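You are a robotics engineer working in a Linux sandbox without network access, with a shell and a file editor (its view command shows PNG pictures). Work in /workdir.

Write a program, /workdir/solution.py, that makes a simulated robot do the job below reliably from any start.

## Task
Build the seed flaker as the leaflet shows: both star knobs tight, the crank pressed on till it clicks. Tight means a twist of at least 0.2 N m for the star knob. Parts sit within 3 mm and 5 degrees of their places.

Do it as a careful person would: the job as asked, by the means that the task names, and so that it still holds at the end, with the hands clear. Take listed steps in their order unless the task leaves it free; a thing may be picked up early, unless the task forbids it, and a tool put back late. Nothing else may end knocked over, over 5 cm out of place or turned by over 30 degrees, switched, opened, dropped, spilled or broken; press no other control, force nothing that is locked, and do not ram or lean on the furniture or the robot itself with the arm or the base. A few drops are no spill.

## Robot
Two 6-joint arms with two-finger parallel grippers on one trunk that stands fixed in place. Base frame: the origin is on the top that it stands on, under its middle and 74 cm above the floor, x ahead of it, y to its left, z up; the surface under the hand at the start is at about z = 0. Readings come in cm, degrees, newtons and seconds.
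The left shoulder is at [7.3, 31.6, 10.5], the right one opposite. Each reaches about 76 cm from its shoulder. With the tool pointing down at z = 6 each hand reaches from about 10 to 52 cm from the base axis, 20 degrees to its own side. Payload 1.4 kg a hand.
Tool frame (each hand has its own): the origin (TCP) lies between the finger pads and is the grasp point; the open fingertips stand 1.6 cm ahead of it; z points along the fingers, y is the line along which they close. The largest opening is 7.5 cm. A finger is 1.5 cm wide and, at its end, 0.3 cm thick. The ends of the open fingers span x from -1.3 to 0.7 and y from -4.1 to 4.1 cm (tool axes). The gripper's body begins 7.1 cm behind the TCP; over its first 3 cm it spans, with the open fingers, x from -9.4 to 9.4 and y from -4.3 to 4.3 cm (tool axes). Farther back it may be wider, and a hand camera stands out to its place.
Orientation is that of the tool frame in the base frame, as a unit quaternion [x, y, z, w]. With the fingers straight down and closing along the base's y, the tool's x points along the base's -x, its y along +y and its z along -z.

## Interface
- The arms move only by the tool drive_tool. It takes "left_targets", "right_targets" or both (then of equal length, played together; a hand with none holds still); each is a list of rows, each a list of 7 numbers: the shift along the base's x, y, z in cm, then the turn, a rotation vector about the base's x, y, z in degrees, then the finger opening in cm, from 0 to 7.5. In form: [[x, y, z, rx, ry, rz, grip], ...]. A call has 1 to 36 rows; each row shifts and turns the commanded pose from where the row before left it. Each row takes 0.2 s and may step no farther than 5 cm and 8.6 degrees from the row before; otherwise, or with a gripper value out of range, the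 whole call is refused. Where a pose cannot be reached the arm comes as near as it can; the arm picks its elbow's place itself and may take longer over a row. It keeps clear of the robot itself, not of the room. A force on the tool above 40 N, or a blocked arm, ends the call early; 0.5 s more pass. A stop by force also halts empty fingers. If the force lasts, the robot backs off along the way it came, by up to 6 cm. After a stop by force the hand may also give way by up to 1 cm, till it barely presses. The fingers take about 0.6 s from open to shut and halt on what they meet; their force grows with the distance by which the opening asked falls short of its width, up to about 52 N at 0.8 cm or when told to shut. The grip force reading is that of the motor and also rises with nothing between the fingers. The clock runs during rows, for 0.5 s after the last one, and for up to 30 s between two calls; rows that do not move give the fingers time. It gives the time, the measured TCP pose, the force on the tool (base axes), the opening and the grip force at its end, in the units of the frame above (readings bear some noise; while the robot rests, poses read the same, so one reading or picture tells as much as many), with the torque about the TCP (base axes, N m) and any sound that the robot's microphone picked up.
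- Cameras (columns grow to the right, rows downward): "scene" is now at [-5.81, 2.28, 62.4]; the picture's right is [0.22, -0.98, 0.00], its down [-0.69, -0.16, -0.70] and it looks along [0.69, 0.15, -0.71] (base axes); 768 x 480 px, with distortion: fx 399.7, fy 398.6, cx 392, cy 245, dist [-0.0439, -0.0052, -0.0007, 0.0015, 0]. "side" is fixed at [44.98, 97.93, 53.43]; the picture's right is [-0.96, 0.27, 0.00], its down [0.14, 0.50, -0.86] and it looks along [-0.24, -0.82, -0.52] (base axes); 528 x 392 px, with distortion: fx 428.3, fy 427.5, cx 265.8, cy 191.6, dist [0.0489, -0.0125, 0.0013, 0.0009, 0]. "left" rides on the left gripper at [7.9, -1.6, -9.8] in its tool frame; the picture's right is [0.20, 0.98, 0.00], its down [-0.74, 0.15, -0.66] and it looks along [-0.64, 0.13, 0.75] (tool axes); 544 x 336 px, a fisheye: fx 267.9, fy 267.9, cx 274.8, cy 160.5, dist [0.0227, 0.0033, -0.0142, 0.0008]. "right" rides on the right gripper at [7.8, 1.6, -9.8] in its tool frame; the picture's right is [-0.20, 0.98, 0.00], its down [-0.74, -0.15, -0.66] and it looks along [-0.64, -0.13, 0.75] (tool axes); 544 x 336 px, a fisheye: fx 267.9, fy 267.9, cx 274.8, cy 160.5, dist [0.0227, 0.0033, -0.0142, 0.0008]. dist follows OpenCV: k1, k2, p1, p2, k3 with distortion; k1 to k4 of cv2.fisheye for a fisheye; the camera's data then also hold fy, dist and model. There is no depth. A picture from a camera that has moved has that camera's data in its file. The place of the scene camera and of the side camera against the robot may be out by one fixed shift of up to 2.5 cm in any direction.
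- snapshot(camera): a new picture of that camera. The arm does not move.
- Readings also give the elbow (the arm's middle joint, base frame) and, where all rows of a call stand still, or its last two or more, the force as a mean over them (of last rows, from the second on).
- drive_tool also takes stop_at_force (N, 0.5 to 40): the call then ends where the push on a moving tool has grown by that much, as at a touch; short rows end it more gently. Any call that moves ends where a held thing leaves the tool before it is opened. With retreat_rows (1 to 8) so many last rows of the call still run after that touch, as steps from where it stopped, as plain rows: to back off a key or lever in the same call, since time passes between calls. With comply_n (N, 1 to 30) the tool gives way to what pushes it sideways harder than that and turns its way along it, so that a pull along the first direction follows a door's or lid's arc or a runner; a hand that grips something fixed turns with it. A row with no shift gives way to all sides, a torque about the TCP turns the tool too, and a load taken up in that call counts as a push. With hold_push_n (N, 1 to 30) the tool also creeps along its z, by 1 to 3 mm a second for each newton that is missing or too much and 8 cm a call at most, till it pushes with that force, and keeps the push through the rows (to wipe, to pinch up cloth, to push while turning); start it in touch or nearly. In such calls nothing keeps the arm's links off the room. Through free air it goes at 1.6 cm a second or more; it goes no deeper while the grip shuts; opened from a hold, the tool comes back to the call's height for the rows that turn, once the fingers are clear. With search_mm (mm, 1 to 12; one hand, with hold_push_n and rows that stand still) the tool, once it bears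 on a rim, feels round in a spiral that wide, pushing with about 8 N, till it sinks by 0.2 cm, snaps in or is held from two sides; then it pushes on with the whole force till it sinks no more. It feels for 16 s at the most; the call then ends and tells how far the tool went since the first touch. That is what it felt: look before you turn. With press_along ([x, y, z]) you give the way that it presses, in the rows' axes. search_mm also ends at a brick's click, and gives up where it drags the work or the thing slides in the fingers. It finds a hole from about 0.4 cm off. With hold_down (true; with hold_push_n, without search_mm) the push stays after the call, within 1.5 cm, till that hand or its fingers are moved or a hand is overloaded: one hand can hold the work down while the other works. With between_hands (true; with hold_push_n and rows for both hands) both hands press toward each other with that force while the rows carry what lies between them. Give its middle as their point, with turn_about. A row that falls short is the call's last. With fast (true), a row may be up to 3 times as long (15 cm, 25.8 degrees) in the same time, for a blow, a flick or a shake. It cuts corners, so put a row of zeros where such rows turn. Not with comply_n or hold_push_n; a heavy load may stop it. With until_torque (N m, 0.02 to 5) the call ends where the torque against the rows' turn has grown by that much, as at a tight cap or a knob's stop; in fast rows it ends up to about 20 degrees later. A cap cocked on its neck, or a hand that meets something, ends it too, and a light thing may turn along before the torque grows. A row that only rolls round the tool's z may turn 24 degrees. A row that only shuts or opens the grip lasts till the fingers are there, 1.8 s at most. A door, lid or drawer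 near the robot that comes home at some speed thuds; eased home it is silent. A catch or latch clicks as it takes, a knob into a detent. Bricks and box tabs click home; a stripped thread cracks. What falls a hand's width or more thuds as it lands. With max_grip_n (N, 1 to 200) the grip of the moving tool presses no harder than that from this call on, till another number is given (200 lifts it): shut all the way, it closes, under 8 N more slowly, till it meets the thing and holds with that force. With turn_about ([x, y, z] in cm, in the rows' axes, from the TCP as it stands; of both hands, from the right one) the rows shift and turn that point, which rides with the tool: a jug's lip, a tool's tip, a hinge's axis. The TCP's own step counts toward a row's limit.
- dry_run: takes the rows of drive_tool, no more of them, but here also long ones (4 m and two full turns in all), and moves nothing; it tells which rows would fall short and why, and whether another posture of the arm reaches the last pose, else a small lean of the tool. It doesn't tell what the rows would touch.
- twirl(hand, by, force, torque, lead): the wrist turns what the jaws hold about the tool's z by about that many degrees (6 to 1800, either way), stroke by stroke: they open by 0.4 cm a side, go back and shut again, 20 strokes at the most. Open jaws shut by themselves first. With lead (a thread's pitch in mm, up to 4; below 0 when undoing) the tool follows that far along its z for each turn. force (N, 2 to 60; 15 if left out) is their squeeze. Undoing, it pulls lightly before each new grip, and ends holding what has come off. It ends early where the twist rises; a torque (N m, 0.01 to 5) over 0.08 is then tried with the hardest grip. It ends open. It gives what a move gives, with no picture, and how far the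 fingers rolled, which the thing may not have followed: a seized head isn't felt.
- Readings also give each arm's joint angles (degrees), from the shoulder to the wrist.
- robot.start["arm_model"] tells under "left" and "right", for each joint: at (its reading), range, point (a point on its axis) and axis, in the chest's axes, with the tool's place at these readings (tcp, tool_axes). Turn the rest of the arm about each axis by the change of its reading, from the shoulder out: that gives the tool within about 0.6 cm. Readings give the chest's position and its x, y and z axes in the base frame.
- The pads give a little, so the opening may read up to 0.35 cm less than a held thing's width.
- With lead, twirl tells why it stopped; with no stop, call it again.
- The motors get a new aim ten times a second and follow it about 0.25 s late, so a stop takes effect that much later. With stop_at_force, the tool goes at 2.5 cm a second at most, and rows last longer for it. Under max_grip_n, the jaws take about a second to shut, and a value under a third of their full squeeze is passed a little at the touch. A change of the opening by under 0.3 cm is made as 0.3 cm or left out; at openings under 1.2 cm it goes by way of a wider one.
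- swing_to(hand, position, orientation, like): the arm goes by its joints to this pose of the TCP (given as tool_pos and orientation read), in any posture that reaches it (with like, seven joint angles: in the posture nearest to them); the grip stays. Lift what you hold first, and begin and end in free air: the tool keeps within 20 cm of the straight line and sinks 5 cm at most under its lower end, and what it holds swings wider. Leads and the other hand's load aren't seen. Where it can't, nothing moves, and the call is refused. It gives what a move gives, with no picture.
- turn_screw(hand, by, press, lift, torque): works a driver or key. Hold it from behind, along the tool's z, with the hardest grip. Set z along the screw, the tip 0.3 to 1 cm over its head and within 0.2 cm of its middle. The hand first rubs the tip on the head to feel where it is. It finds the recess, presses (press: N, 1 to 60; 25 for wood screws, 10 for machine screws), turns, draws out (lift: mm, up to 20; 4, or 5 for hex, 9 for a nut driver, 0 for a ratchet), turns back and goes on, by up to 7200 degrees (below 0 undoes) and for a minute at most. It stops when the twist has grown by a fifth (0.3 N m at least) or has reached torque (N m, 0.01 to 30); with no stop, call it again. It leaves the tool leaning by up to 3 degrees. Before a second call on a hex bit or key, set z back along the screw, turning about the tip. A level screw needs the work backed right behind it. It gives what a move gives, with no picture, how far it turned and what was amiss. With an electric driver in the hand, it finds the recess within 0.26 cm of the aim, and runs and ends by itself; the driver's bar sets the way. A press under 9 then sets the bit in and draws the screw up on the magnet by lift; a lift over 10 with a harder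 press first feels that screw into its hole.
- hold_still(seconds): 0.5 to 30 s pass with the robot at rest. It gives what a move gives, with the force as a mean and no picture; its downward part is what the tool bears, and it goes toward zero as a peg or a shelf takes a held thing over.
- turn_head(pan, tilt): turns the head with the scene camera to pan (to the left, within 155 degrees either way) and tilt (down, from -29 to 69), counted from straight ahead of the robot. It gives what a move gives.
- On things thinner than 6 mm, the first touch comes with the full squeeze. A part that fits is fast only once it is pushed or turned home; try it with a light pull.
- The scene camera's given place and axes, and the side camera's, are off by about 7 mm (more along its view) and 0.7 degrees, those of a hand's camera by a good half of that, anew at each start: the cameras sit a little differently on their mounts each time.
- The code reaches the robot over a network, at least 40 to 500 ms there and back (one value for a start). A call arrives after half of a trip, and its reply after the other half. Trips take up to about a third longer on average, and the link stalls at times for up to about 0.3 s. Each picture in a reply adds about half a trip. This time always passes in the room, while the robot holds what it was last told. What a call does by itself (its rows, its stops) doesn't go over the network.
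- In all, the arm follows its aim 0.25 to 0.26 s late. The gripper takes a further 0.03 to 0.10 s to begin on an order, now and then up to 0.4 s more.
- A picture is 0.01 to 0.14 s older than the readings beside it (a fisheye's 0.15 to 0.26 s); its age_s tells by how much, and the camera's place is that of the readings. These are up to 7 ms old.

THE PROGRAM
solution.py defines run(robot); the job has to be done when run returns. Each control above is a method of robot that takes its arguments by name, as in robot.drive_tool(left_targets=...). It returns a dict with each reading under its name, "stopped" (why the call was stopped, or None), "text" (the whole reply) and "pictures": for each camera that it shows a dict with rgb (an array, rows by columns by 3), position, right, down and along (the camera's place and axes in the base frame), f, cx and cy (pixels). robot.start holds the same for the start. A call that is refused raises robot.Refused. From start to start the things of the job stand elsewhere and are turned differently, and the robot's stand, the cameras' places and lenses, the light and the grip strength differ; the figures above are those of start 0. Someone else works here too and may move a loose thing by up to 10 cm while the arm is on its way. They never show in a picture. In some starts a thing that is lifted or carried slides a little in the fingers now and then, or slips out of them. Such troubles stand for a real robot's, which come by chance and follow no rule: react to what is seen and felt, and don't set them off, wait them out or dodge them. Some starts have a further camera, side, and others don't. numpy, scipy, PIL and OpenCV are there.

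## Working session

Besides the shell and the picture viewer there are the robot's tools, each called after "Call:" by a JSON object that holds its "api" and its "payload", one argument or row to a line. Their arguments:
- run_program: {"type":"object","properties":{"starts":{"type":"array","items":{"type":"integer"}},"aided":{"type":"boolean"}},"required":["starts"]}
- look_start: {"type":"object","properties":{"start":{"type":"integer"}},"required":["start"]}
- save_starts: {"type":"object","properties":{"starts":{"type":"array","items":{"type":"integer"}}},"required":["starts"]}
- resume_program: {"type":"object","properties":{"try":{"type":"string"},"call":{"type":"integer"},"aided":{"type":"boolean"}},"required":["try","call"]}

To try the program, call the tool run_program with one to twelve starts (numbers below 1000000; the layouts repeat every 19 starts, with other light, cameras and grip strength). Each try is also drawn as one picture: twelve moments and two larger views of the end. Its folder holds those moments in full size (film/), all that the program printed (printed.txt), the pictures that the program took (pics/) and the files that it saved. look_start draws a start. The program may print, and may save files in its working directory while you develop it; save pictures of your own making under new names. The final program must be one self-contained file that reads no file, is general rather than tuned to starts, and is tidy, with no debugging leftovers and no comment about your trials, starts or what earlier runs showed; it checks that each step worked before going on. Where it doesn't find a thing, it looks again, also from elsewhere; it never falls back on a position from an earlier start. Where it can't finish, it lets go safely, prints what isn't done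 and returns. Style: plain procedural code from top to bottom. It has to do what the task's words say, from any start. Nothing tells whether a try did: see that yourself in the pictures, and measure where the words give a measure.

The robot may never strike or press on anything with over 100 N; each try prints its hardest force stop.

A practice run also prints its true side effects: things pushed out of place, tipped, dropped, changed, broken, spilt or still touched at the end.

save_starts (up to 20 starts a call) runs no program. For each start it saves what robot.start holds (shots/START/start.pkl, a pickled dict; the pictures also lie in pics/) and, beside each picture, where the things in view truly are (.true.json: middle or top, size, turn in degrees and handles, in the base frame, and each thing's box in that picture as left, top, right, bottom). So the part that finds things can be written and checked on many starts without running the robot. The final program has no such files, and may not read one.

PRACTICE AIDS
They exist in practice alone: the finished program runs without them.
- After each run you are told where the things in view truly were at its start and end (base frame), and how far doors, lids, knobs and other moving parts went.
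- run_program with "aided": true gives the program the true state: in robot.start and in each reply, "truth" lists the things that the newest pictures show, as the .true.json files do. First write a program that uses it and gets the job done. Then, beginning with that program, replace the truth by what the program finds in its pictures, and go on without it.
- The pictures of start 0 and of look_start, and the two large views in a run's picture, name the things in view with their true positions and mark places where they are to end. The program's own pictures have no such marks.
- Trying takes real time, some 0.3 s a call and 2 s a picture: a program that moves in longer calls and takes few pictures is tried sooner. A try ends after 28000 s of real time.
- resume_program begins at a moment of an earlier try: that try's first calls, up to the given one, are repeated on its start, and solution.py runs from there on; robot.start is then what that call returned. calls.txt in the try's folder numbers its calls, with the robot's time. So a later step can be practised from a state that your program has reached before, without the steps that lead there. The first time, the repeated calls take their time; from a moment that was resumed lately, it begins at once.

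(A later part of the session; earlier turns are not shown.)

```bash
cd /workdir && cat src/50_motion.py
```

```text
# ------------------------------------------------------------------------------------------ moving
# Goals are motor angles. The joints trail their aims by an amount that is learnt on the way, and
# they stop at the same place only when they come in the same way: that is what settle is for.

BACK_OFF = np.array([1.8, -1.8, -1.8, 1.8, 1.8, 1.8])
EASING = (1, 1, 0.5, 0.25, 0.12, 0.06, 0.025, 0, 0)
FRICTION = np.array([0.25, 0.5, 0.35, 0.35, 0.35, 0.25])
STIFFNESS = np.array([1.4, 1.4, 1.4, 0.175, 0.175, 0.175])
WEIGHTS = {"foot": 10, "side": 1.2, "long": 3.8, "short": 3.7, "block": 0.5, "panel": 0.3, "top": 0.8, "knob": 0.1,
           "crank": 0.8, "drawer": 1.2, "hopper": 1.3, "lid": 0.3}
PITCH = np.array([0, 1, 1, 1, 0, 0])
MAST = np.array([[0, 0, z, 2.5 if z else 6] for z in range(0, 60, 4)], float)


def other(hand):
    return HANDS[hand == "left"]


def must(stopped, doing):
    if stopped:
        raise Trouble(f"an arm was stopped while {doing}: {stopped}")


def rows_to(arm, aims):
    rows = []
    for aim in aims:
        step = np.concatenate([aim[:3, 3] - arm.aim[:3, 3], turn_of(aim[:3, :3] @ arm.aim[:3, :3].T)])
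        count = int(max(norm(step[:3]) / 4.9, norm(step[3:]) / 8.5)) + 1
        rows += [[float(x) for x in step / count] + [float(arm.grip)]] * count
        arm.aim = aim
    return rows


def drive(hand, aims, **options):
    """Sends the tool through these aims, a row each; tells why it stopped, or None."""
    arm = WORLD.arms[hand]
    rows = rows_to(arm, aims)
    for first in range(0, len(rows), 36):
        reply = note(WORLD.robot.drive_tool(**{hand + "_targets": rows[first:first + 36]}, **options))
        stopped = reply["stopped"] or next((key for key in reply if "out of reach" in key), None)
        if stopped:
            arm.aim, arm.planned = read_tool(reply, hand), arm.q
            WORLD.adrift |= set(HANDS) - {hand} if reply["stopped"] else {hand}
            return stopped
    return None


def yielding(arm, q, force, point):
    """By how much the soft joints give way to a force (N) on a point of the tool."""
    T, points, axes = chain(arm, q + arm.errors[:6])
    return np.cross(axes, apply(T, point) - points) @ force / 100 / STIFFNESS


def play(hand, path, push=np.zeros(3), point=UP, **options):
    """Runs through these motor angles, bearing the load and pushing with a force at a point of the tool.

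    A joint that turns against the way in which it settles is given its friction's worth more.
    """
    arm, aims, load = WORLD.arms[hand], [], load_of(hand)
    weight, middle = (WEIGHTS[kind_of(arm.holds)], apply(load[1], load[0]["middle"])) if load else (0, UP)
    for q in path:
        arm.course = np.where(np.abs(q - arm.planned) > 0.02, np.sign(q - arm.planned) + np.sign(BACK_OFF), arm.course)
        arm.planned = q
        extra = yielding(arm, q, weight * UP, middle) + yielding(arm, q, push, point) + arm.course * FRICTION
        aims.append(chain(arm, q - arm.lag + extra)[0])
    return drive(hand, aims, **options)


def set_grip(hand, width, **options):
    arm = WORLD.arms[hand]
    arm.grip = float(np.clip(width, 0, 7.5))
    drive(hand, [arm.aim], **options)
    return arm.width


def surroundings(hand, skip=(), other_at=None):
    """What that hand has to keep clear of: the parts, and the other arm as it stands or at given angles."""
    skip = set(skip) | {WORLD.arms[hand].holds}
    bodies = [(shape_of(name), pose(name), 0) for name in sorted(WORLD.found - skip)] + list(WORLD.unknown.values())
    balls = [MAST]
    for q in [WORLD.arms[other(hand)].q] if other_at is None else other_at:
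        bodies += [(shape, T, 1.0) for shape, T in gripper_bodies(true_tool(other(hand), q), WORLD.arms[other(hand)].width)]
        balls.append(link_balls(other(hand), q))
    middles = np.array([apply(T, shape["middle"]) for shape, T, _ in bodies]).reshape(-1, 3)
    return bodies, middles, np.array([shape["radius"] for shape, _, _ in bodies]), np.vstack(balls)


def room_at(points):
    """How far points are from what stands round the trays: leaflet, jars, wall, wall shelf and cloth."""
    rear = max([tray.T[0, 3] + tray.half[0] for tray in WORLD.trays], default=55)
    right = min([tray.T[1, 3] - tray.half[1] for tray in WORLD.trays], default=-25)
    x, y, z = (points - (rear, right, 0)).T
    return np.min([1 + 0.45 * z - x, 7 - x, y + 26, np.maximum(x + 42, 50 - z), np.maximum(y + 6, z - 6)], axis=0)


def clearances(hand, q, around, width=None, load=None):
    """The room that the arm and its load (shape, pose in the tool) have: to the floor, the room, the robot, each body."""
    bodies, middles, radii, balls = around
    tool, links = true_tool(hand, q), link_balls(hand, q)
    own = gripper_bodies(tool, WORLD.arms[hand].width if width is None else width)
    own += [(load[0], tool @ load[1])] if load else []
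    fixed = [((links[5:, 2] - links[5:, 3]).min(), (room_at(links[5:, :3]) - links[5:, 3]).min(),
              (norm(links[:, None, :3] - balls[:, :3], axis=2) - links[:, 3:] - balls[:, 3]).min() + 1.5)]
    rooms, near = np.full(len(bodies), FAR), np.vstack([balls, links[:4]])
    for i in np.nonzero((norm(links[5:, None, :3] - middles, axis=2) - links[5:, 3:] - radii).min(0) < FAR)[0]:
        shape, T, _ = bodies[i]
        rooms[i] = min(FAR, (distance_to(shape, apply(inv(T), links[5:, :3])) - links[5:, 3]).min() + 1)
    for shape, T in own:
        points = apply(T, shape["points"])
        fixed.append(((points[:, 2] - floor_under(points) * (3 if load else 1)).min(), room_at(points).min(),
                      (distance_to(shape, apply(inv(T), near[:, :3])) - near[:, 3]).min() + 1))
        for i in np.nonzero(distance_to(shape, apply(inv(T), middles)) - radii < rooms)[0]:
            rooms[i] = min(rooms[i], gap(shape, T, *bodies[i][:2]) - bodies[i][2])
    return np.r_[np.minimum(np.min(fixed, axis=0), FAR), rooms]


def clearance(*arguments, **options):
    return clearances(*arguments, **options).min()


def load_of(hand):
    name = WORLD.arms[hand].holds
    return name and (shape_of(name), relative(name, hand))


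def sweep(hand, a, b):
    """About how far any point of the hand or its load goes from a to b."""
    arm = WORLD.arms[hand]
    A, B = chain(arm, a)[0], chain(arm, b)[0]
    return norm(A[:3, 3] - B[:3, 3]) + 0.2 * norm(turn_of(inv(A) @ B)) + 0.03 * norm(a - b)


def route(hand, goal, around):
    """Motor angles to go through on a clear way to goal, and how much room that way leaves.

    The way is found on a road map whose roads are checked as needed.
    """
    start, load, dice = WORLD.arms[hand].q, load_of(hand), WORLD.dice
    stops, checked = [start, goal], set()
    rooms = [clearances(hand, q, around, load=load) for q in stops]

    def passable(i, j, need):
        length, done = sweep(hand, stops[i], stops[j]) + 1e-6, min(max(rooms[i].min() - 0.5, 0.7), 3)
        while done < length:
            room = clearances(hand, stops[i] + (stops[j] - stops[i]) * done / length, around, load=load)
            ease_off = 0.12 * (need - 1) * np.array([[done], [length - done]]) - 0.3 / need
            if (room < np.minimum(need, (np.array([rooms[i], rooms[j]]) + ease_off).min(0))).any():
                return False
            done += max(0.8, room.min())
        return True

    for extra, need in ((0, 3), (24, 3), (60, 3), (60, 2.4), (60, 1.9), (90, 1.4), (150, 1.0)):
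        for i in range(extra):
            end = i % 4 // 2
            if i % 2:
                q = start + (goal - start) * np.clip(dice.uniform(-0.5, 1.5), 0, 1)
                q = q + dice.uniform(0.2, 1.3) * dice.normal((0, -14, -14, 5, 0, 0), (12, 12, 14, 14, 6, 12))
            else:
                x, y, up, back = dice.uniform((-14, -14, 0, 0), (14, 14, 10, 8)) * ((i % 3 > 0,) * 2 + (1, i % 5 < 2))
                q = motors_for(hand, at(x, y, up) @ true_tool(hand, stops[end]) @ at(z=-back))
            room = clearances(hand, q, around, load=load) if joint_margin(hand, q) > 2 else np.full(1, -9)
            if (room > (need if i % 2 else np.minimum(need, rooms[end] - 0.1))).all():
                stops.append(q)
                rooms.append(room)
        costs = norm((np.array(stops)[:, None] - np.array(stops)) * (1, 1, 1, 0.7, 0.7, 0.5), axis=2) + 5
        distant = costs > np.sort(costs)[:, min(14, len(stops) - 1), None]
        costs[2:, 2:][(distant & distant.T)[2:, 2:]] = 0
        while True:
            before, way = dijkstra(costs, indices=1, return_predecessors=True)[1], [0]
            if before[0] < 0:
                break
            while way[-1] != 1:
                way.append(before[way[-1]])
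            roads = sorted((sorted(road, key=lambda i: rooms[i].min()) for road in zip(way, way[1:])),
                           key=lambda road: rooms[road[0]].min())
            for road in map(tuple, roads):
                if road not in checked and not passable(*road, need):
                    costs[road] = costs[road[::-1]] = 0
                    break
                checked.add(road)
            else:
                return [stops[i] for i in way], need
    raise Trouble(f"the {hand} arm finds no clear way")


def paced(hand, stops, room):
    """Rows along the stops that start and end gently, and go the slower the less room there is."""
    arm, path, pace = WORLD.arms[hand], [], np.array([3.5, 7.8]) * room / 3
    for a, b in zip(stops, stops[1:]):
        poses = [chain(arm, a + (b - a) * s)[0] for s in np.linspace(0, 1, 5)]
        steps = np.array([twist_of(inv(A) @ B) for A, B in zip(poses, poses[1:])])
        count = int(4 * (norm(steps.reshape(-1, 2, 3), axis=2) / pace).max()) + 1
        shares = np.r_[0.4, np.arange(count) + 1, count + 0.6, count + 0.8] / (count + 0.8)
        path += [a + (b - a) * s for s in shares]
    return path


def travel(hand, goal, skip=(), exact=False):
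    """Goes to these motor angles by a clear way; exact settles there."""
    end = goal + BACK_OFF if exact else goal
    if WORLD.arms[other(hand)].holds is None and (clearance(hand, end, surroundings(hand, WORLD.found), load=load_of(hand))
                                                  < clearance(hand, end, surroundings(hand, WORLD.found, []), load=load_of(hand)) - 1):
        park(other(hand))
    path = paced(hand, *route(hand, end, surroundings(hand, skip)))
    if exact:
        settle(hand, goal, path)
    else:
        must(play(hand, path + [goal] * (1 + 2 * (hand in WORLD.adrift))), "on its way")
        check_arrival(hand, goal)


def check_arrival(hand, goal):
    """The robot's own aim drifts, and is unsure after a call was cut short; a rest in free air tells it again."""
    arm = WORLD.arms[hand]
    miss = sweep(hand, arm.q, goal)
    log("arrived %.1f" % miss)
    if miss > 4:
        raise Trouble(f"the {hand} arm has met something on its way")
    if miss > 1.6 or hand in WORLD.adrift:
        WORLD.adrift.discard(hand)
        there, meant = chain(arm, arm.q)[0], chain(arm, goal)[0]
        arm.aim = frame((arm.aim + there - meant)[:3, 3], (there @ inv(meant) @ arm.aim)[:3, :3])
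        return False
    return True


def settle(hand, goal, lead_in=(), moving=np.ones(6), back=BACK_OFF):
    """Comes to rest at these motor angles, always from the same side, and learns how far the joints trail."""
    arm = WORLD.arms[hand]
    goal = np.where(moving, goal, arm.planned)
    must(play(hand, list(lead_in) + [goal + back * moving * share for share in EASING[bool(len(lead_in)):]]), "on its way")
    miss = (arm.q - goal) * moving * (not lead_in or check_arrival(hand, goal))
    arm.lag = np.clip(arm.lag + miss - np.clip(miss * 0.55, -0.13, 0.13), TRAILING - 1.3, TRAILING + 1.3)


def reach(hand, tool):
    """The motor angles for a tool pose, or for one close to it at the joints' limits."""
    q, limits = motors_for(hand, tool), WORLD.arms[hand].limits
    if joint_margin(hand, q) < -LEAST_ELBOW * 0.7:
        raise Trouble(f"the {hand} arm can't reach")
    return np.clip(q, limits[:, 0] + 0.5, limits[:, 1] - 0.5)


def straight(hand, A, B, step=1.0):
    """Motor angles along the straight line from one tool pose to another."""
    change = twist_of(inv(A) @ B)
    count = int(max(norm(change[:3]) / step, norm(change[3:]) / 4)) + 1
    return [reach(hand, between(A, B, (i + 1) / count)) for i in range(count)]


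def shift(hand, by, step=1.0, **options):
    """Moves the tool straight by so much; tells why it stopped, or None."""
    path = straight(hand, pose(hand), frame(by) @ pose(hand), step)
    return play(hand, path + path[-1:], **options)


def park(hand):
    """Swings the arm to its own side, out of the cameras' way."""
    azimuth, out, height = (112, 42, 17) if hand == "left" else (-20, 22, 20)
    place = WORLD.arms[hand].points[0] * (1, 1, 0) + heading(azimuth) * out + height * UP
    travel(hand, motors_for(hand, tool_at(place, azimuth, 25)))
```

```bash
cd /workdir && cat src/80_handling.py
```

```text
# ---------------------------------------------------------------------------------------- handling

def glance(hand, names):
    picture = take(hand)
    track_fingers(picture)
    return track_all(picture, names)


def is_held(hand):
    """Whether the part is still between the fingers; if it has slid or swung there, its new pose is taken in."""
    arm, name = WORLD.arms[hand], WORLD.arms[hand].holds
    if abs(arm.width - arm.grasp.width) > max(0.6, 0.3 * arm.grasp.width) or arm.width < 0.05:
        return False
    picture, tries = take(hand), []
    before = relative(name, hand)
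    for swing, shift in product(range(-90, 91, 15), (1, 2.5)):
        T = at(z=1) @ turned(y=swing) @ at(z=-1) @ before
        set_node(name, hand, T, IN_FINGERS * (shift, 1, shift, 1, 1, 1), pose(hand) @ at(z=1))
        merit, fit = evidence(picture, name)
        if fit is not None and fit.good:
            tries.append((merit - abs(swing) / 200 - 0.1 * shift, relative(picture.eye, hand) @ fit.T))
    T = max(tries, key=lambda option: option[0], default=(0, before))[1]
    set_node(name, hand, T, IN_FINGERS, pose(hand) @ at(z=1))
    track(picture, name)
    change = twist_of(inv(arm.grasp.T @ at(z=1)) @ relative(hand, name) @ at(z=1))
    log("in hand", name, change, len(tries))
    if norm(change / (0.7, 0.7, 0.7, 12, 12, 12)) > 1:
        arm.grasp = altered(arm.grasp, T=relative(hand, name), final=arm.grasp.final and kind_of(name) != "knob")
    return bool(tries) or arm.width > 0.25


def move_to(hand, tool):
    """Settles the tool at a pose, by a planned way unless it is close by."""
    goal = reach(hand, tool)
    if sweep(hand, WORLD.arms[hand].q, goal) < 2.5:
        settle(hand, goal)
    else:
        travel(hand, goal, exact=True)


def go_straight(hand, tool, step=0.8, **options):
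    """Moves the tool along a line and eases it in; tells why it stopped, or None."""
    path = [WORLD.arms[hand].q] + straight(hand, pose(hand), tool, step)
    return play(hand, path[1:-1] + [path[-1] + (path[-2] - path[-1]) * share for share in (0.5, 0.2, 0.06, 0, 0)], **options)


def pick(hand, name, grasp):
    """Closes the hand on a part that lies on the top or is held out by the other hand."""
    arm, tool, passed = WORLD.arms[hand], pose(name) @ grasp.T, WORLD.arms[other(hand)].holds == name
    arm.grip = min(7.5, grasp.width + grasp.spare + 1.5 * (not passed))
    height = apply(pose(name), shape_of(name)["points"])[:, 2].max() - tool[2, 3] + 2.8
    before = frame(-4 * tool[:3, 2]) if passed else retreat(tool, height)
    for _ in range(4):
        move_to(hand, before @ pose(name) @ grasp.T)
        seen = [glance(camera, [name])[name] for camera in (HANDS if passed else [hand])]
        if not any(seen) and not passed:
            lose(name, "isn't where it was")
        error = twist_of(inv(before @ pose(name) @ grasp.T) @ pose(hand))
        log("over", name, error)
        if norm(error / (0.4, 0.2, 0.4, 3, 3, 2)) < (0.6 if passed or grasp.spare < 1 else 1):
            break
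    arm.grip = min(7.5, grasp.width + grasp.spare)
    must(go_straight(hand, pose(name) @ grasp.T), f"reaching for the {name}")
    error = twist_of(inv(pose(name) @ grasp.T) @ pose(hand))
    width = set_grip(hand, 0) if norm(error[:3]) < 1.1 else 0
    log("at", name, error, width)
    if not max(grasp.width - 0.6, 0.1) < width < grasp.width + 0.4:
        raise Trouble(f"the fingers didn't close well on the {name}")
    pads = pose(hand) @ at(z=1)
    hand_over(name, hand)
    loosen(name, (0.1, 0.3, 0.1, 2, 1.5, 2.5), pads)
    across = adjoint(inv(grasp.T @ at(z=1)))
    learn(name, hand, inv(grasp.T), across.T @ np.diag([0, 150, 0, 2, 0, 2.0]) @ across)
    arm.holds, arm.grasp = name, grasp


def lift(hand, name, grasp):
    pick(hand, name, grasp)
    must(shift(hand, 3.2 * UP), f"lifting the {name}")


def pass_on(giver, name, grasp, meeting):
    """Holds the part out, and lets the other hand take it over."""
    arm = WORLD.arms[giver]
    park(other(giver))
    travel(giver, reach(giver, meeting @ arm.grasp.T))
    held = arm.grasp
    if not is_held(giver) or arm.grasp is not held:
        raise Trouble(f"the {name} has slipped")
    pick(other(giver), name, grasp)
    arm.holds, arm.lag = None, TRAILING
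    set_grip(giver, arm.width + min(arm.grasp.spare, 1) + 0.15)
    must(shift(giver, -4.5 * pose(giver)[:3, 2], 0.7), f"leaving the {name}")
    park(giver)
    if not is_held(other(giver)):
        raise Trouble(f"the {name} has slipped out")


def release(hand, parent):
    """Notes that the hand's part now rests on the top or, with the foot as parent, in its place."""
    arm = WORLD.arms[hand]
    hand_over(arm.holds, parent)
    if parent:
        WORLD.begun[arm.holds] = hand, arm.seat
    arm.holds, arm.lag = None, TRAILING


def let_go(hand, parent, spare):
    arm, name = WORLD.arms[hand], WORLD.arms[hand].holds
    set_grip(hand, arm.width + spare + 0.15)
    release(hand, parent)
    loosen(name, (0.08, 0.08, 0.1, 1, 1, 1))
    path = straight(hand, pose(hand), retreat(pose(hand), 3.2) @ pose(hand), 0.7)
    must(play(hand, path), f"leaving the {name}")


def lose(name, how):
    WORLD.found.discard(name)
    WORLD.begun.pop(name, None)
    raise Trouble(f"the {name} {how}")


def set_down(hand, name, spot):
    """Stands the part on the top at that pose."""
    move_to(hand, at(z=1.5) @ spot @ inv(relative(name, hand)))
    glance(hand, [name])
    move_to(hand, at(z=0.8) @ spot @ inv(relative(name, hand)))
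    must(go_straight(hand, at(z=-0.4) @ spot @ inv(relative(name, hand))), f"setting down the {name}")
    log("set down", name, twist_of(inv(spot) @ pose(name)))
    rest = laid_flat(pose(name), spot)
    let_go(hand, None, min(1.5, WORLD.arms[hand].grasp.spare))
    set_resting(name, rest, RESTING + SLIDING * 0.25)


def free_spots(name, rest):
    """Groups of poses in which the part could rest so on the top or in a tray, those between the arms first."""
    shape, others = shape_of(name), [(shape_of(part), pose(part)) for part in WORLD.found - {name}]
    taken = np.array([rack[:2] for rack in WORLD.racks] + [(0, 0)] + [arm.points[0, :2] for arm in WORLD.arms.values()])
    room = np.r_[[4.5] * len(WORLD.racks), 8, 10, 10]

    def is_free(spot):
        points = apply(spot, shape["points"])
        floors = floor_under(points[:, None] + corners((-1, 1), (-1, 1), [0]))
        return (np.ptp(floors) == 0 and (norm(points[:, None, :2] - taken, axis=2) > room).all()
                and all(gap(shape, spot, *part) > 2.5 for part in others))

    for point in sorted(corners(np.arange(12, 44, 2.5), np.arange(-30, 50, 2.5), [0]), key=lambda point: norm(point[:2] - (22, 0))):
        spots = list(filter(is_free, (at(*point[:2], floor_under(point[None])[0], yaw) @ rest for yaw in range(0, 360, 45))))
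        if spots:
            yield spots


def put_aside(hand):
    """Sets what the hand holds down on a free spot."""
    name, grasp = WORLD.arms[hand].holds, WORLD.arms[hand].grasp
    for rest in shape_of(name)["rests"]:
        for spots in islice(free_spots(name, rest), 40):
            for _, _, i in carries(name, None, [[spot, at(z=3) @ spot] for spot in spots], [hand], [grasp]):
                return set_down(hand, name, spots[i])
    raise Trouble(f"there is no spot for the {name}")


def take_up(name, goals, known):
    """Lifts the part or one of its like; where no hand can do so usefully, moves it to a better spot."""
    if name not in WORLD.found:
        look_for(name)
    twins = [part for part in sorted(WORLD.found - set(WORLD.seats)) if kind_of(part) == kind_of(name)]
    for twin in sorted(twins, key=lambda part: norm(middle_of(part) - middle_of("foot")) - 99 * (pose(part)[2, 2] > 0.9)):
        exchange(name, twin)
        for hand, grasp in lifts(name, pose(name), goals, known):
            return lift(hand, name, grasp)
        exchange(name, twin)
    rest = max(shape_of(name)["rests"], key=lambda rest: rest[2, :3] @ pose(name)[2, :3])
    for grasps in (GRASPS[kind_of(name)], rescues(kind_of(name))):
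        grasps = list({id(grasp): grasp for _, grasp, _ in carries(name, pose(name), [[pose(name)]], grasps=grasps)}.values())
        for spots in islice(free_spots(name, rest), 16 * bool(grasps)):
            for hand, grasp, i in carries(name, pose(name), [[spot, at(z=3) @ spot] for spot in spots], grasps=grasps):
                if (name, spots[i].tobytes()) not in known:
                    known[name, spots[i].tobytes()] = any(lifts(name, spots[i], goals, known))
                if known[name, spots[i].tobytes()]:
                    lift(hand, name, grasp)
                    return set_down(hand, name, spots[i])
    lose(name, "lies where no hand can take it")


def fetch(name):
    """Gets the part into a hand that can bring it to a seat; gives that hand and the seat."""
    goals, known = seat_goals(name), {}
    for _ in range(8):
        hand = next((hand for hand in HANDS if WORLD.arms[hand].holds == name), None)
        if hand is None:
            take_up(name, goals, known)
            continue
        grasp = WORLD.arms[hand].grasp
        for _, _, i in carries(name, None, goals, [hand], [grasp] * grasp.final):
            return hand, PLACES[name].seats[i]
        way = not grasp.final and pass_for(name, hand, grasp, goals, known)
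        if way:
            pass_on(hand, name, *way)
        else:
            put_aside(hand)
    raise Trouble(f"no hand can bring the {name} to its place")


def watch(hand, name, seat, aside):
    """Moves the other hand to where its camera sees the held part and its place."""
    spot, observer = PLACES[name], other(hand)
    hold, shape = inv(relative(name, hand)), shape_of(name)
    stages = [motors_for(hand, outward(name, out) @ seat_pose(name, seat) @ hold) for out in (spot.short, spot.entry + 1.5)]
    mouth = apply(outward(name, spot.entry) @ seat_pose(name, seat), spot.feelers)
    groups = []
    for part in [name] + spot.holders:
        points = apply(pose(part), outline(shape_of(part), 30 * UP)[:, :3])
        groups.append(points[np.argsort(norm(points[:, None] - mouth, axis=2).min(1))[:80:2]])
    _, bodies, balls = robot_screens(observer)
    covers = bodies + part_screens(), balls
    around = surroundings(observer, other_at=[WORLD.arms[hand].q] + stages)
    q = viewpoint(observer, groups, around, aside, (22, 37), None, covers, 200)
    if q is None:
        q = viewpoint(observer, groups, around, aside, (15, 46), None, covers, 500)
    if q is not None and norm(q - WORLD.arms[observer].q) > 1:
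        WORLD.arms[observer].grip = 7.5
        travel(observer, q)
    aside.append(pose(observer + " eye")[:3, 3])


def site_parts(name):
    return {"foot", *PLACES[name].holders, name} | ({"side 1", "side 2", "top"} & set(WORLD.seats))


def entry_stroke(hand, name, seat):
    """The motor angles at which the held part just meets its place, and their change per cm of going in.

    Downward, the shoulder or the elbow does it alone, so that the other joints stay as they are.
    """
    spot, hold = PLACES[name], inv(relative(name, hand))
    target = outward(name, spot.entry) @ seat_pose(name, seat)
    q = reach(hand, target @ hold)
    if not spot.way[2]:
        return q, q - reach(hand, outward(name, 1) @ target @ hold)
    _, points, axes = chain(WORLD.arms[hand], q + WORLD.arms[hand].errors[:6])
    speeds = np.cross(axes, apply(target, spot.feelers.mean(0)) - points)[:4] * RAD
    inward = speeds @ outward(name, -1)[:3, 3]
    joint = np.argmax(np.abs(inward) / norm(speeds, axis=1) + 0.1 * np.abs(inward))
    return q, np.eye(6)[joint] / inward[joint]


def offsets(hand, name, seat, q):
    """How far the feelers would be out of the seat at these motor angles, and how far aside."""
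    spot, back = PLACES[name], inv(pose("foot"))
    errors = (apply(back @ true_tool(hand, q) @ relative(name, hand), spot.feelers)
              - apply(back @ seat_pose(name, seat), spot.feelers))
    out = errors @ spot.way
    return out.mean(), errors - out[:, None] * spot.way


def line_up(hand, name, seat):
    """Settles just before the place until one stroke would take the part in; gives that stroke.

    The joints that pitch and those that swing settle anew only while their share of the error is too large.
    """
    spot, arm, moving = PLACES[name], WORLD.arms[hand], np.ones(6)
    for attempt in range(9):
        q, stroke = entry_stroke(hand, name, seat)
        settle(hand, q - stroke * spot.hover, moving=moving, back=BACK_OFF if spot.way[2] else -stroke - np.sign(stroke))
        if attempt == 0:
            for camera in HANDS:
                log(glance(camera, site_parts(name)))
            q, stroke = entry_stroke(hand, name, seat)
        out = offsets(hand, name, seat, arm.q)[0] - spot.entry
        entry = arm.q + stroke * out
        errors = [np.abs(offsets(hand, name, seat, np.where(group, entry, q))[1]).max() for group in (1, PITCH, 1 - PITCH)]
        log("line", name, "%.2f" % out, offsets(hand, name, seat, entry)[1].mean(0) * 10, np.multiply(errors, 10), moving)
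        limit = spot.slack * (0.9 + 0.08 * attempt)
        if errors[0] < limit or out > spot.hover + 0.9:
            break
        bad = np.array(errors[1:]) >= min(0.75 * limit, max(errors[1:]))
        moving = np.where(PITCH, bad[0] or out < 0.08, bad[1]) | (not spot.way[2])
    return stroke * (out + 0.7) * (errors[0] < 0.25)


def come_near(hand, name, seat):
    """Settles in free air before the place; a part that goes in level comes level, and a little high."""
    if PLACES[name].way[2]:
        return move_to(hand, outward(name, PLACES[name].entry + 1.5) @ seat_pose(name, seat) @ inv(relative(name, hand)))
    q, stroke = entry_stroke(hand, name, at(z=1.3) @ seat)
    travel(hand, q - stroke * 3.2)
    settle(hand, q - stroke, back=-stroke - np.sign(stroke))


def enter(hand, name, seat):
    """Brings the held part to its place and starts it in."""
    spot, arm = PLACES[name], WORLD.arms[hand]
    come_near(hand, name, seat)
    seen, grasp = glance(hand, site_parts(name)), arm.grasp
    if not seen[name] and not (is_held(hand) and arm.grasp is grasp):
        raise Trouble(f"the {name} has slipped")
    if seen["foot"] is False and not any(seen[part] for part in set(WORLD.seats) & set(seen)):
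        lose("foot", "isn't where it was")
    lag = arm.lag
    aside = [] if spot.way[2] else [pose(hand + " eye")[:3, 3], (outward(name, 30) @ seat_pose(name, seat))[:3, 3]]
    first, second = 0.11 * np.eye(3)[spot.way == 0]
    for attempt, nudge in enumerate((0 * first, 0 * first, first, -first, second, -second, 2 * first, -2 * first)):
        watch(hand, name, seat, aside)
        log(glance(other(hand), site_parts(name)))
        if attempt == 0:
            watch(hand, name, seat, aside)
        stroke = line_up(hand, name, frame(nudge) @ seat)
        start = arm.planned.copy()
        must(play(hand, [start + stroke * share for share in (0.2, 0.4, 0.6, 0.8, 1, 1)]), f"putting in the {name}")
        out, across = offsets(hand, name, seat, arm.q)
        log("entered", name, "%.2f" % (spot.entry - out), across.mean(0) * 10, np.sqrt(np.diag(doubt(name, spot.holders[0]))) * 10)
        if stroke.any() and spot.entry - out > spot.bite:
            return
        log(glance(other(hand), site_parts(name)))
        arm.lag = lag
        must(shift(hand, outward(name, 1.2)[:3, 3]), f"drawing back the {name}")
        loosen(name, (0.04, 0.04, 0.04, 0.5, 0.5, 0.5))
        loosen(hand, 1.5 * PLAY)
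    raise Trouble(f"the {name} doesn't go in")


def push_home(name, seat):
    """Pushes a part that was let go along its way in, with the shut fingers of the hand that does it best."""
    goal = outward(name, -0.8) @ seat_pose(name, seat)
    for hand, push, _ in carries(name, None, [[seat_pose(name, seat), outward(name, 2.5) @ pose(name)]], grasps=pushes(name)):
        set_grip(hand, 0)
        move_to(hand, outward(name, 1.5) @ pose(name) @ push.T)
        glance(hand, site_parts(name))
        move_to(hand, outward(name, 1.2) @ pose(name) @ push.T)
        must(go_straight(hand, goal @ push.T, 0.35), f"pushing in the {name}")
        log("pushed", hand, twist_of(inv(seat_pose(name, seat) @ push.T) @ pose(hand)))
        return must(shift(hand, outward(name, 3)[:3, 3] + UP), f"leaving the {name}")


def stands_out(hand, name, seat):
    """How far a part that was let go in its seat is seen to stand out of it."""
    def suppose(out):
        set_node(name, "foot", inv(pose("foot")) @ outward(name, out) @ seat_pose(name, seat), (0.05, 0.05, 0.05, 0.3, 0.3, 0.5))
        return out

    suppose(0)
    loosen("foot", SLIDING * 0.03)
    seen = [glance(camera, site_parts(name))[name] for camera in HANDS]
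    places = [pose(camera + " eye")[:3, 3] for camera in HANDS]
    while not any(seen) and len(seen) < 4:
        picture = go_and_look(hand, [apply(pose(name), shape_of(name)["edges"][::3, :3])], places, (16, 28))
        seen.append(picture and track_all(picture, site_parts(name))[name])
        places.append(pose(hand + " eye")[:3, 3])
    log("seated", name, seen, twist_of(inv(seat_pose(name, seat)) @ pose(name)), twist_of(inv(seat) @ relative(name, "foot")))
    if False in seen and not any(seen):
        picture = take(hand)
        merits = {suppose(out): evidence(picture, name)[0] for out in np.arange(0, PLACES[name].entry, 0.2)}
        if merits[suppose(max(merits, key=merits.get))] <= 0:
            lose(name, "has left its place")
    return (pose(name) - seat_pose(name, seat))[:3, 3] @ outward(name, 1)[:3, 3]


def check_seat(hand, name, seat):
    """Makes sure that a part sits home."""
    for attempt in range(3):
        if attempt:
            push_home(name, seat)
        if stands_out(hand, name, seat) < 0.22 + 0.04 * attempt:
            WORLD.seats[name] = seat
            return
    del WORLD.begun[name]
    raise Trouble(f"the {name} doesn't sit right")


def put(hand, name, seat):
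    """Puts the held part into its seat and lets go."""
    spot, arm = PLACES[name], WORLD.arms[hand]
    enter(hand, name, seat)
    for beyond in (0.4, 1.0):
        goal = outward(name, spot.short or -beyond) @ seat_pose(name, seat) @ inv(relative(name, hand))
        must(go_straight(hand, goal, 0.5), f"putting in the {name}")
        if offsets(hand, name, seat, arm.q)[0] > 1.6 * spot.short + 0.2:
            loosen(name, (0.1, 0.1, 0.2, 1, 1, 1))
            for camera in HANDS:
                glance(camera, site_parts(name))
        out, across = offsets(hand, name, seat, arm.q)
        log("home", name, "%.2f" % out, across.mean(0) * 10)
        if out < 1.6 * spot.short + 0.2:
            return let_go(hand, "foot", spot.spare)
    raise Trouble(f"the {name} sticks on its way in")
```

```bash
cd /workdir && cat src/90_job.py src/30_state.py; cat harness.py
```

```text
# ----------------------------------------------------------------------------------------- the job

ORDER = ("side 1", "side 2", "short roller", "long roller", "block 1", "block 2", "block 3", "block 4",
         "panel 1", "panel 2", "top", "knob 1", "knob 2", "crank", "drawer", "hopper", "lid")
STEPS = {"knob": (start_thread, screw_on), "crank": (press_on, note_swing), "drawer": (slide_in, shut)}


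def fit(name):
    """Fetches a part, starts it in and finishes; after a mishap it goes on where it was."""
    start, finish = STEPS.get(kind_of(name), (put, check_seat))
    if "foot" not in WORLD.found:
        look_for("foot")
    if name not in WORLD.begun:
        hand, seat = fetch(name)
        WORLD.arms[hand].seat = seat
        start(hand, name, seat)
    hand, seat = WORLD.begun[name]
    finish(hand, name, seat)


def recover(afresh):
    """Draws the hands clear after a mishap, and finds out whether they still hold their parts; afresh sets these down."""
    WORLD.unknown.pop("search", None)
    for hand in sorted(HANDS, key=lambda hand: bool(WORLD.arms[hand].holds)):
        arm = WORLD.arms[hand]
        name, away = arm.holds, -3.5 * pose(hand)[:3, 2] if WORLD.arms[other(hand)].holds else 3 * UP
        if name == "foot":
            let_go(hand, None, 1.0)
        elif name and not is_held(hand):
            release(hand, None)
            WORLD.found.discard(name)
        elif name:
            out, across = offsets(hand, name, arm.seat, arm.q)
            if np.abs(across).max() < 1 and out < PLACES[name].entry + 1:
                away = outward(name, PLACES[name].entry + 1.5 - out)[:3, 3]
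        if arm.holds is None and arm.grip == 0:
            set_grip(hand, arm.width + 1.2)
        if clearance(hand, arm.q, surroundings(hand), load=load_of(hand)) < 1:
            shift(hand, away, 0.6)
    for hand in HANDS:
        if afresh and WORLD.arms[hand].holds:
            put_aside(hand)
        if WORLD.arms[hand].holds is None:
            park(hand)


def persist(step, *arguments, tries=9):
    """Does a step, and tries it again after a mishap."""
    for attempt in range(tries):
        WORLD.mishaps = attempt
        try:
            if attempt:
                recover(attempt % 3 == 2)
            return step(*arguments)
        except (Trouble, WORLD.robot.Refused) as trouble:
            log("TROUBLE", trouble)
            if attempt == tries - 1:
                raise Trouble(trouble) from None


def clear_away():
    for hand in HANDS:
        if WORLD.arms[hand].holds:
            put_aside(hand)
    for hand in HANDS:
        park(hand)


def run(robot):
    begin(robot)
    try:
        persist(survey, tries=3)
        persist(slide_foot)
        for name in ORDER:
            persist(fit, name)
    except Trouble as trouble:
        print(f"Gave up: {trouble}. Not fitted: {', '.join(name for name in ORDER if name not in WORLD.seats)}.")
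    try:
        persist(clear_away, tries=3)
    except Trouble as trouble:
        print(f"The hands are not clear: {trouble}.")
# -------------------------------------------------------------------------------- what is believed
# Poses form a tree of nodes. WORLD.cover is the covariance of the small twists by which all nodes
# may be off, and of each arm's joint offsets and sag.

JOINTS = [0, 1, 3, 4, 5, 6]
LEAST_ELBOW = 28
PLAY = np.array([0.06, 0.06, 0.06, 0.15, 0.15, 0.15])
RESTING = np.array([0, 0, 0.03, 0.25, 0.25, 0])
LEANING = np.array([0, 0, 0.4, 8, 8, 0])
SLIDING = np.array([1, 1, 0, 0, 0, 8.0])
IN_FINGERS = np.array([0.5, 0.1, 0.5, 2, 7, 2])
TRAILING = np.array([0.25, -0.5, -0.35, 0.3, 0.5, 0.3])


def add_unknowns(sigma):
    n = len(WORLD.cover)
    WORLD.cover = np.pad(WORLD.cover, (0, len(sigma)))
    WORLD.cover[n:, n:] = np.diag(np.square(sigma))
    return slice(n, n + len(sigma))


def set_node(name, parent, local, sigma=(0,) * 6, axes=None):
    """Starts a node afresh at a pose in its parent."""
    rows = WORLD.nodes[name].rows if name in WORLD.nodes else add_unknowns(np.zeros(6))
    WORLD.nodes[name] = SimpleNamespace(parent=parent, local=local, rows=rows)
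    WORLD.cover[rows] = WORLD.cover[:, rows] = 0
    loosen(name, sigma, axes)


def spread_of(name, sigma, axes=None):
    """The covariance of a move of the node by about sigma, in its own frame or in the frame axes."""
    mix = np.eye(6) if axes is None else adjoint(inv(pose(name)) @ axes)
    return mix @ np.diag(np.square(sigma)) @ mix.T


def loosen(name, sigma, axes=None):
    rows = WORLD.nodes[name].rows
    WORLD.cover[rows, rows] += spread_of(name, sigma, axes)


def pose(name):
    if name is None:
        return np.eye(4)
    node = WORLD.nodes[name]
    if name in HANDS:
        return true_tool(name, WORLD.arms[name].q)
    return pose(node.parent) @ node.local


def relative(name, other):
    return inv(pose(other)) @ pose(name)


def sensitivity(name):
    """The twist of the node in the base frame for each of the unknowns."""
    if name is None:
        return np.zeros((6, len(WORLD.cover)))
    node = WORLD.nodes[name]
    J = sensitivity(node.parent)
    J[:, node.rows] += adjoint(pose(name))
    if name in HANDS:
        arm = WORLD.arms[name]
        _, points, axes = chain(arm, arm.q + bend(arm, arm.q))
        joints = np.vstack([np.cross(points, axes).T * RAD, axes.T])
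        J[:, arm.rows] += np.hstack([joints, joints[:, 1:4] * weight_on_joints(arm, arm.q)])
    return J


def relative_sensitivity(name, other):
    return adjoint(inv(pose(name))) @ (sensitivity(name) - sensitivity(other))


def doubt(name, other):
    """The covariance of the node's pose against the other node, along its own axes."""
    A = relative_sensitivity(name, other)
    return A @ WORLD.cover @ A.T


def hand_over(name, parent):
    """Lets the node ride on another parent from now on."""
    node, step = WORLD.nodes[name], np.eye(len(WORLD.cover))
    step[node.rows] = relative_sensitivity(name, parent)
    node.local, node.parent = relative(name, parent), parent
    WORLD.cover = step @ WORLD.cover @ step.T


def exchange(name, other):
    """Lets two parts that look alike change their names."""
    WORLD.nodes[name], WORLD.nodes[other] = WORLD.nodes[other], WORLD.nodes[name]
    WORLD.found = {{name: other, other: name}.get(part, part) for part in WORLD.found}


def learn(name, other, measured, information, pull=np.zeros(6)):
    """Takes in a measured pose of a node against another; pull is what the data still ask for there."""
    done = np.zeros(len(WORLD.cover))
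    for _ in range(3):
        A = relative_sensitivity(name, other)
        spread = WORLD.cover @ A.T
        gain = spread @ inv(np.eye(6) + information @ A @ spread)
        step = gain @ (pull + information @ (twist_of(inv(relative(name, other)) @ measured) + A @ done)) - done
        done += step
        for node in WORLD.nodes.values():
            node.local = node.local @ twist(step[node.rows])
        for arm in WORLD.arms.values():
            arm.errors = arm.errors + step[arm.rows]
        if np.abs(step).max() < 0.2:
            break
    cover = WORLD.cover - gain @ information @ spread.T
    WORLD.cover = (cover + cover.T) / 2


def chain(arm, q):
    """The tool's pose, and the points and axes of the joints, for these joint angles."""
    R, shift, points, axes = np.eye(3), np.zeros(3), np.empty((6, 3)), np.empty((6, 3))
    for i, turn in enumerate(arm.axes * (q * RAD)[:, None]):
        points[i], axes[i] = R @ arm.points[i] + shift, R @ arm.axes[i]
        R = R @ cv2.Rodrigues(turn)[0]
        shift = points[i] - R @ arm.points[i]
    return frame(shift, R) @ arm.tool, points, axes


def joints_for(arm, T):
    """The joint angles that bring the arm's model to T, or as near as can be. Links are complex: height + i reach."""
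    move, side = T @ inv(arm.tool), arm.axes[4, 0]
    wrist = apply(move, arm.points[4]) - arm.points[0]
    R = at(yaw=-bearing(wrist))[:3, :3] @ move[:3, :3]
    pitch = np.arctan2(side * R[0, 1], side * R[2, 1])
    stand, upper, fore, last, _ = np.diff(arm.points, axis=0) @ (1j, 0, 1)
    span = wrist[2] + 1j * norm(wrist[:2]) - stand - last * np.exp(1j * pitch)
    cosine = (abs(span) ** 2 - abs(upper) ** 2 - abs(fore) ** 2) / (2 * abs(upper * fore))
    elbow = np.arccos(np.clip(cosine, -1, 1)) - np.angle(fore / upper)
    shoulder = np.angle(span / (upper + fore * np.exp(1j * elbow)))
    return wrapped(np.array([bearing(wrist) * RAD * arm.axes[0, 2], shoulder, elbow, pitch - shoulder - elbow,
                             np.arccos(np.clip(R[1, 1], -1, 1)), np.arctan2(side * R[1, 0], -side * R[1, 2])]) / RAD)


def upright_arm(model, chest):
    """The arm's model with all joints at zero, where its axes lie along those of the base."""
    u, _, v = np.linalg.svd(np.array(model["tool_axes"], float).T)
    axes = np.array(model["axis"], float)[JOINTS] @ chest[:3, :3].T
    read = SimpleNamespace(points=apply(chest, model["point"])[JOINTS], axes=axes / norm(axes, axis=1, keepdims=True),
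                           tool=chest @ frame(model["tcp"], u @ v))
    tool, points, axes = chain(read, -np.array(model["at"], float)[JOINTS])
    points[4] = points[5, 0], points[0, 1], tool[2, 3]
    points[5, 2], points[:4, 1] = tool[2, 3], points[0, 1]
    limits = np.array(model["range"], float)[JOINTS]
    limits[2, 0] = LEAST_ELBOW
    return SimpleNamespace(points=points, axes=axes.round(), tool=frame(tool[:3, 3], tool[:3, :3].round()), limits=limits)


def weight_on_joints(arm, q):
    """Roughly the torque of the arm's weight (N m) about the three pitching joints."""
    T, points, axes = chain(arm, q)
    middles = np.array([(points[1] + points[2]) / 2, (points[2] + points[3]) / 2, (points[4] + T[:3, 3]) / 2])
    masses, out = np.array([1.4, 1.0, 1.6]), np.array([axes[1, 1], -axes[1, 0], 0])
    return np.array([0.098 * masses[i:] @ (middles[i:] - points[i + 1]) @ out for i in range(3)])


def bend(arm, q):
    """By how much the true joint angles differ from those that the motors read."""
    offsets = arm.errors[:6].copy()
    offsets[1:4] += arm.errors[6:] * weight_on_joints(arm, q)
    return offsets


def true_tool(hand, q):
    arm = WORLD.arms[hand]
    stand = pose(hand + " stand") @ arm.unstand
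    return stand @ chain(arm, q + bend(arm, q))[0] @ WORLD.nodes[hand].local


def motors_for(hand, T):
    """The motor angles that truly bring the tool to T."""
    arm = WORLD.arms[hand]
    q = joints_for(arm, inv(pose(hand + " stand") @ arm.unstand) @ T @ inv(WORLD.nodes[hand].local))
    return q - bend(arm, q - arm.errors[:6])


def joint_margin(hand, q):
    limits = WORLD.arms[hand].limits
    return min((q - limits[:, 0]).min(), (limits[:, 1] - q).min())


def read_tool(reply, hand):
    x, y, z, w = np.array(reply[hand + "_orientation"], float)
    axis = np.array([x, y, z])
    return frame(reply[hand + "_tool_pos"], axis / (norm(axis) + 1e-12) * 2 * np.arctan2(norm(axis), w) / RAD)


def read_camera(picture):
    u, _, v = np.linalg.svd(np.array([picture["right"], picture["down"], picture["along"]], float).T)
    return frame(picture["position"], u @ v)


def note_tool(hand, T):
    """Takes in a new reading of the tool's pose: the farther it went, the more of its play is new."""
    arm, node = WORLD.arms[hand], WORLD.nodes[hand]
    q = joints_for(arm, T)
    kept = np.exp(-norm(q - arm.q) / 50)
    arm.q, node.local = q, twist(twist_of(node.local) * kept)
    WORLD.cover[node.rows] *= kept
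    WORLD.cover[:, node.rows] *= kept
    loosen(hand, PLAY * np.sqrt(1.005 - kept ** 2))


def note(reply):
    for hand in HANDS:
        note_tool(hand, read_tool(reply, hand))
        WORLD.arms[hand].width = reply[hand + "_grip_width"]
    WORLD.reply = reply
    return reply


def begin(robot):
    start = robot.start
    vars(WORLD).update(robot=robot, cover=np.zeros((0, 0)), nodes={}, arms={}, found=set(), seats={}, begun={},
                       trays=[], racks=[], unknown={}, adrift=set(), mishaps=0, dice=np.random.default_rng(1))
    chest = frame(start["chest position"], np.array(start["chest axes"], float).T)
    for hand in HANDS:
        arm = WORLD.arms[hand] = upright_arm(start["arm_model"][hand], chest)
        read = read_tool(start, hand)
        vars(arm).update(q=joints_for(arm, read), aim=read, lag=TRAILING, planned=joints_for(arm, read),
                         course=np.zeros(6), grip=7.5, holds=None, seat=at(), lens=start["pictures"][hand],
                         mount=inv(read) @ read_camera(start["pictures"][hand]),
                         errors=np.array([0, 0, 0, 0, 0, 0, 0.1, 0.2, 0.1]),
                         rows=add_unknowns([2.5] * 6 + [0.15, 0.25, 0.3]))
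        arm.unstand = at(*-arm.points[0, :2])
        set_node(hand + " stand", None, inv(arm.unstand), [0.7, 0.7, 0.7, 0.5, 0.5, 0.1])
        set_node(hand, hand + " stand", at(), PLAY)
        set_node(hand + " eye", hand, arm.mount, [0.25, 0.25, 0.6, 0.3, 0.3, 0.3])
    note(start)
"""Development wrapper: logs calls and pictures, keeps checkpoints."""
import sys,os,pickle,time,copy
sys.path.insert(0,'/workdir')
import numpy as np, cv2
np.set_printoptions(precision=2,suppress=True,linewidth=170)
LOST=2
class Spy:
    def __init__(s,robot,F,n0=0):
        s.r=robot;s.start=robot.start;s.Refused=robot.Refused;s.n=n0;s.F=F;s.log=open('log.txt','w');s.t0=time.time();s.tr=0;s.rec=[]
    def __getattr__(s,k):
        def f(**a):
            t=time.time();o=getattr(s.r,k)(**a);s.n+=1;s.tr+=time.time()-t
            if k=='drive_tool':
                W=s.F.WORLD;s.rec.append((s.n,{h:(s.F.joints_for(W.arms[h],W.arms[h].aim),s.F.joints_for(W.arms[h],s.F.read_tool(o,h)),W.arms[h].holds,o[h+'_wrist_force'],o[h+'_wrist_torque']) for h in('left','right') if h+'_targets' in a},sys._getframe(3).f_code.co_name));pickle.dump(s.rec,open('rec.pkl','wb'))
            if k=='dry_run': pass
            elif k=='snapshot':
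                s.say('pic',a['camera'])
            else:
                hs=[h for h in('left','right') if h+'_targets' in a or a.get('hand')==h]
                s.say(k,{x:(len(y) if 'targets' in x else y) for x,y in a.items()},'t=%.0f'%o['time'],*[(o[h+'_tool_pos'],o[h+'_wrist_force'],o[h+'_grip_width']) for h in hs],o['stopped'] or '',
                      {x:y for x,y in o.items() if not x.startswith(('left_','right_','chest','head')) and 'allow a turn' not in x and x not in('time','stopped','text','pictures','truth')} or '')
            return o
        return f
    def say(s,*a): print(s.n,*a,file=s.log,flush=True)
def state(F): return {k:v for k,v in vars(F.WORLD).items() if k not in('robot','reply')}
def attach(robot,F,resume=None,keep=True):
    n0=0
    if resume:
        n0,st=pickle.load(open(resume,'rb'))
    spy=Spy(robot,F,n0);os.makedirs('st',exist_ok=True)
    dev=F.developed
    def developed(camera,raw):
        p=dev(camera,raw);p.n=spy.n
        if keep: pickle.dump((camera,{**raw,'rgb':cv2.imencode('.png',raw['rgb'])[1]},state(F)),open('st/%04d.pkl'%spy.n,'wb'))
        return p
    F.developed=developed
    me=F.measure
    def measure(p,name,slip=0):
        f=me(p,name,slip)
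        if f is not None and sys._getframe(1).f_code.co_name=='track':
            spy.say('   ',name,'wide' if np.ndim(slip) else '','q%.2f c%.2f s%.0f a%.0f'%(f.quality,f.colour,f.surprise,f.amount),'' if f.good else 'BAD')
        return f
    F.measure=measure
    def check(tag):
        pickle.dump((spy.n,state(F)),open('ck_%s.pkl'%tag.replace(' ','_'),'wb'));spy.say('CHECK',tag)
    spy.check=check;F.log=spy.say
    if resume:
        vars(F.WORLD).update(st,robot=spy)
    return spy
def load(F,fn):
    camera,raw,st=pickle.load(open(fn,'rb'));raw['rgb']=cv2.imdecode(raw['rgb'],1);vars(F.WORLD).update(st)
    return F.developed(camera,raw)
SETS=[['side 1','block 2','panel 2','knob 1','hopper'],['side 2','long roller','panel 1','crank','lid'],['short roller','block 1','top','knob 2','drawer'],
      ['side 1','block 3','panel 1','crank','lid'],['long roller','block 4','top','knob 1','drawer','hopper'],['side 2','block 1','panel 2','knob 2','drawer','lid']]
def slot():
    for i in range(999):
        try: os.mkdir('/workdir/v/slot%d'%i);return i
        except FileExistsError: pass
def dropper(r,F,names):
    """Lets each of these parts fall once, early in its carry."""
    names=list(names);r.say('DROPS',names)
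    def drive_tool(**a):
        real=Spy.__getattr__(r,'drive_tool')
        for h in F.HANDS:
            rows=a.get(h+'_targets');n=F.WORLD.arms[h].holds
            if rows and n in names and len(rows)>11 and rows[0][6]==0:
                names.remove(n);w=min(7.5,F.WORLD.arms[h].width+2.5)
                rows=[list(x) for x in rows[:7]]+[[0]*6+[0]]*3
                for x in rows[3:7]: x[6]=w
                rows[7]=[0]*6+[w]
                o=real(**{h+'_targets':rows});o=real(**{h+'_targets':[[0]*7]});o['stopped']='dropped on purpose';F.WORLD.adrift.add(h);return o
        return real(**a)
    r.drive_tool=drive_tool
def full(robot,F,resume=None,drops=False):
    """Runs the job with logs, and a checkpoint after each step and each mishap."""
    import traceback
    cv2.setNumThreads(1)
    r=attach(robot,F,resume);drops and dropper(r,F,SETS[slot()%len(SETS)] if drops is True else drops);per=F.persist;rec=F.recover;c0=time.process_time()
    def persist(step,*a,**k):
        if resume and (step is F.survey or (a and a[0] in F.WORLD.seats) or (step is F.slide_foot and 'foot' in F.WORLD.seats)): return
        try: per(step,*a,**k)
        except (F.Trouble,RuntimeError) as e:
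            if not(drops and a and F.kind_of(a[0]) in('block','panel','knob','crank','drawer')): raise
            r.say('TROUBLE SKIP',a[0],e);fails.clear();r.check("skip "+a[0]);rec(False)
            for h in F.HANDS:
                if F.WORLD.arms[h].holds: F.put_aside(h)
            return
        r.check(a[0] if a else step.__name__)
        r.say('TIME wall %.0f robot %.0f cpu %.0f'%(time.time()-r.t0,r.tr,time.process_time()-c0))
    def recover(afresh):
        r.check("t%d"%r.n);rec(afresh)
    lf=F.look_for;fails=[]
    def look_for(*a):
        try: return lf(*a)
        except F.Trouble:
            fails.append(a)
            if len(fails)>=LOST: raise RuntimeError('lost')
            raise
    F.persist=persist;F.recover=recover;F.look_for=look_for
    if resume: F.begin=lambda r:None
    try: F.run(r)
    except Exception: print(traceback.format_exc()[-600:]);r.check('crash');r.say('TROUBLE crash',traceback.format_exc()[-300:].replace('\n',' '))
    print(r.n,'calls, wall %.0f cpu %.0f'%(time.time()-r.t0,time.process_time()-c0))
```

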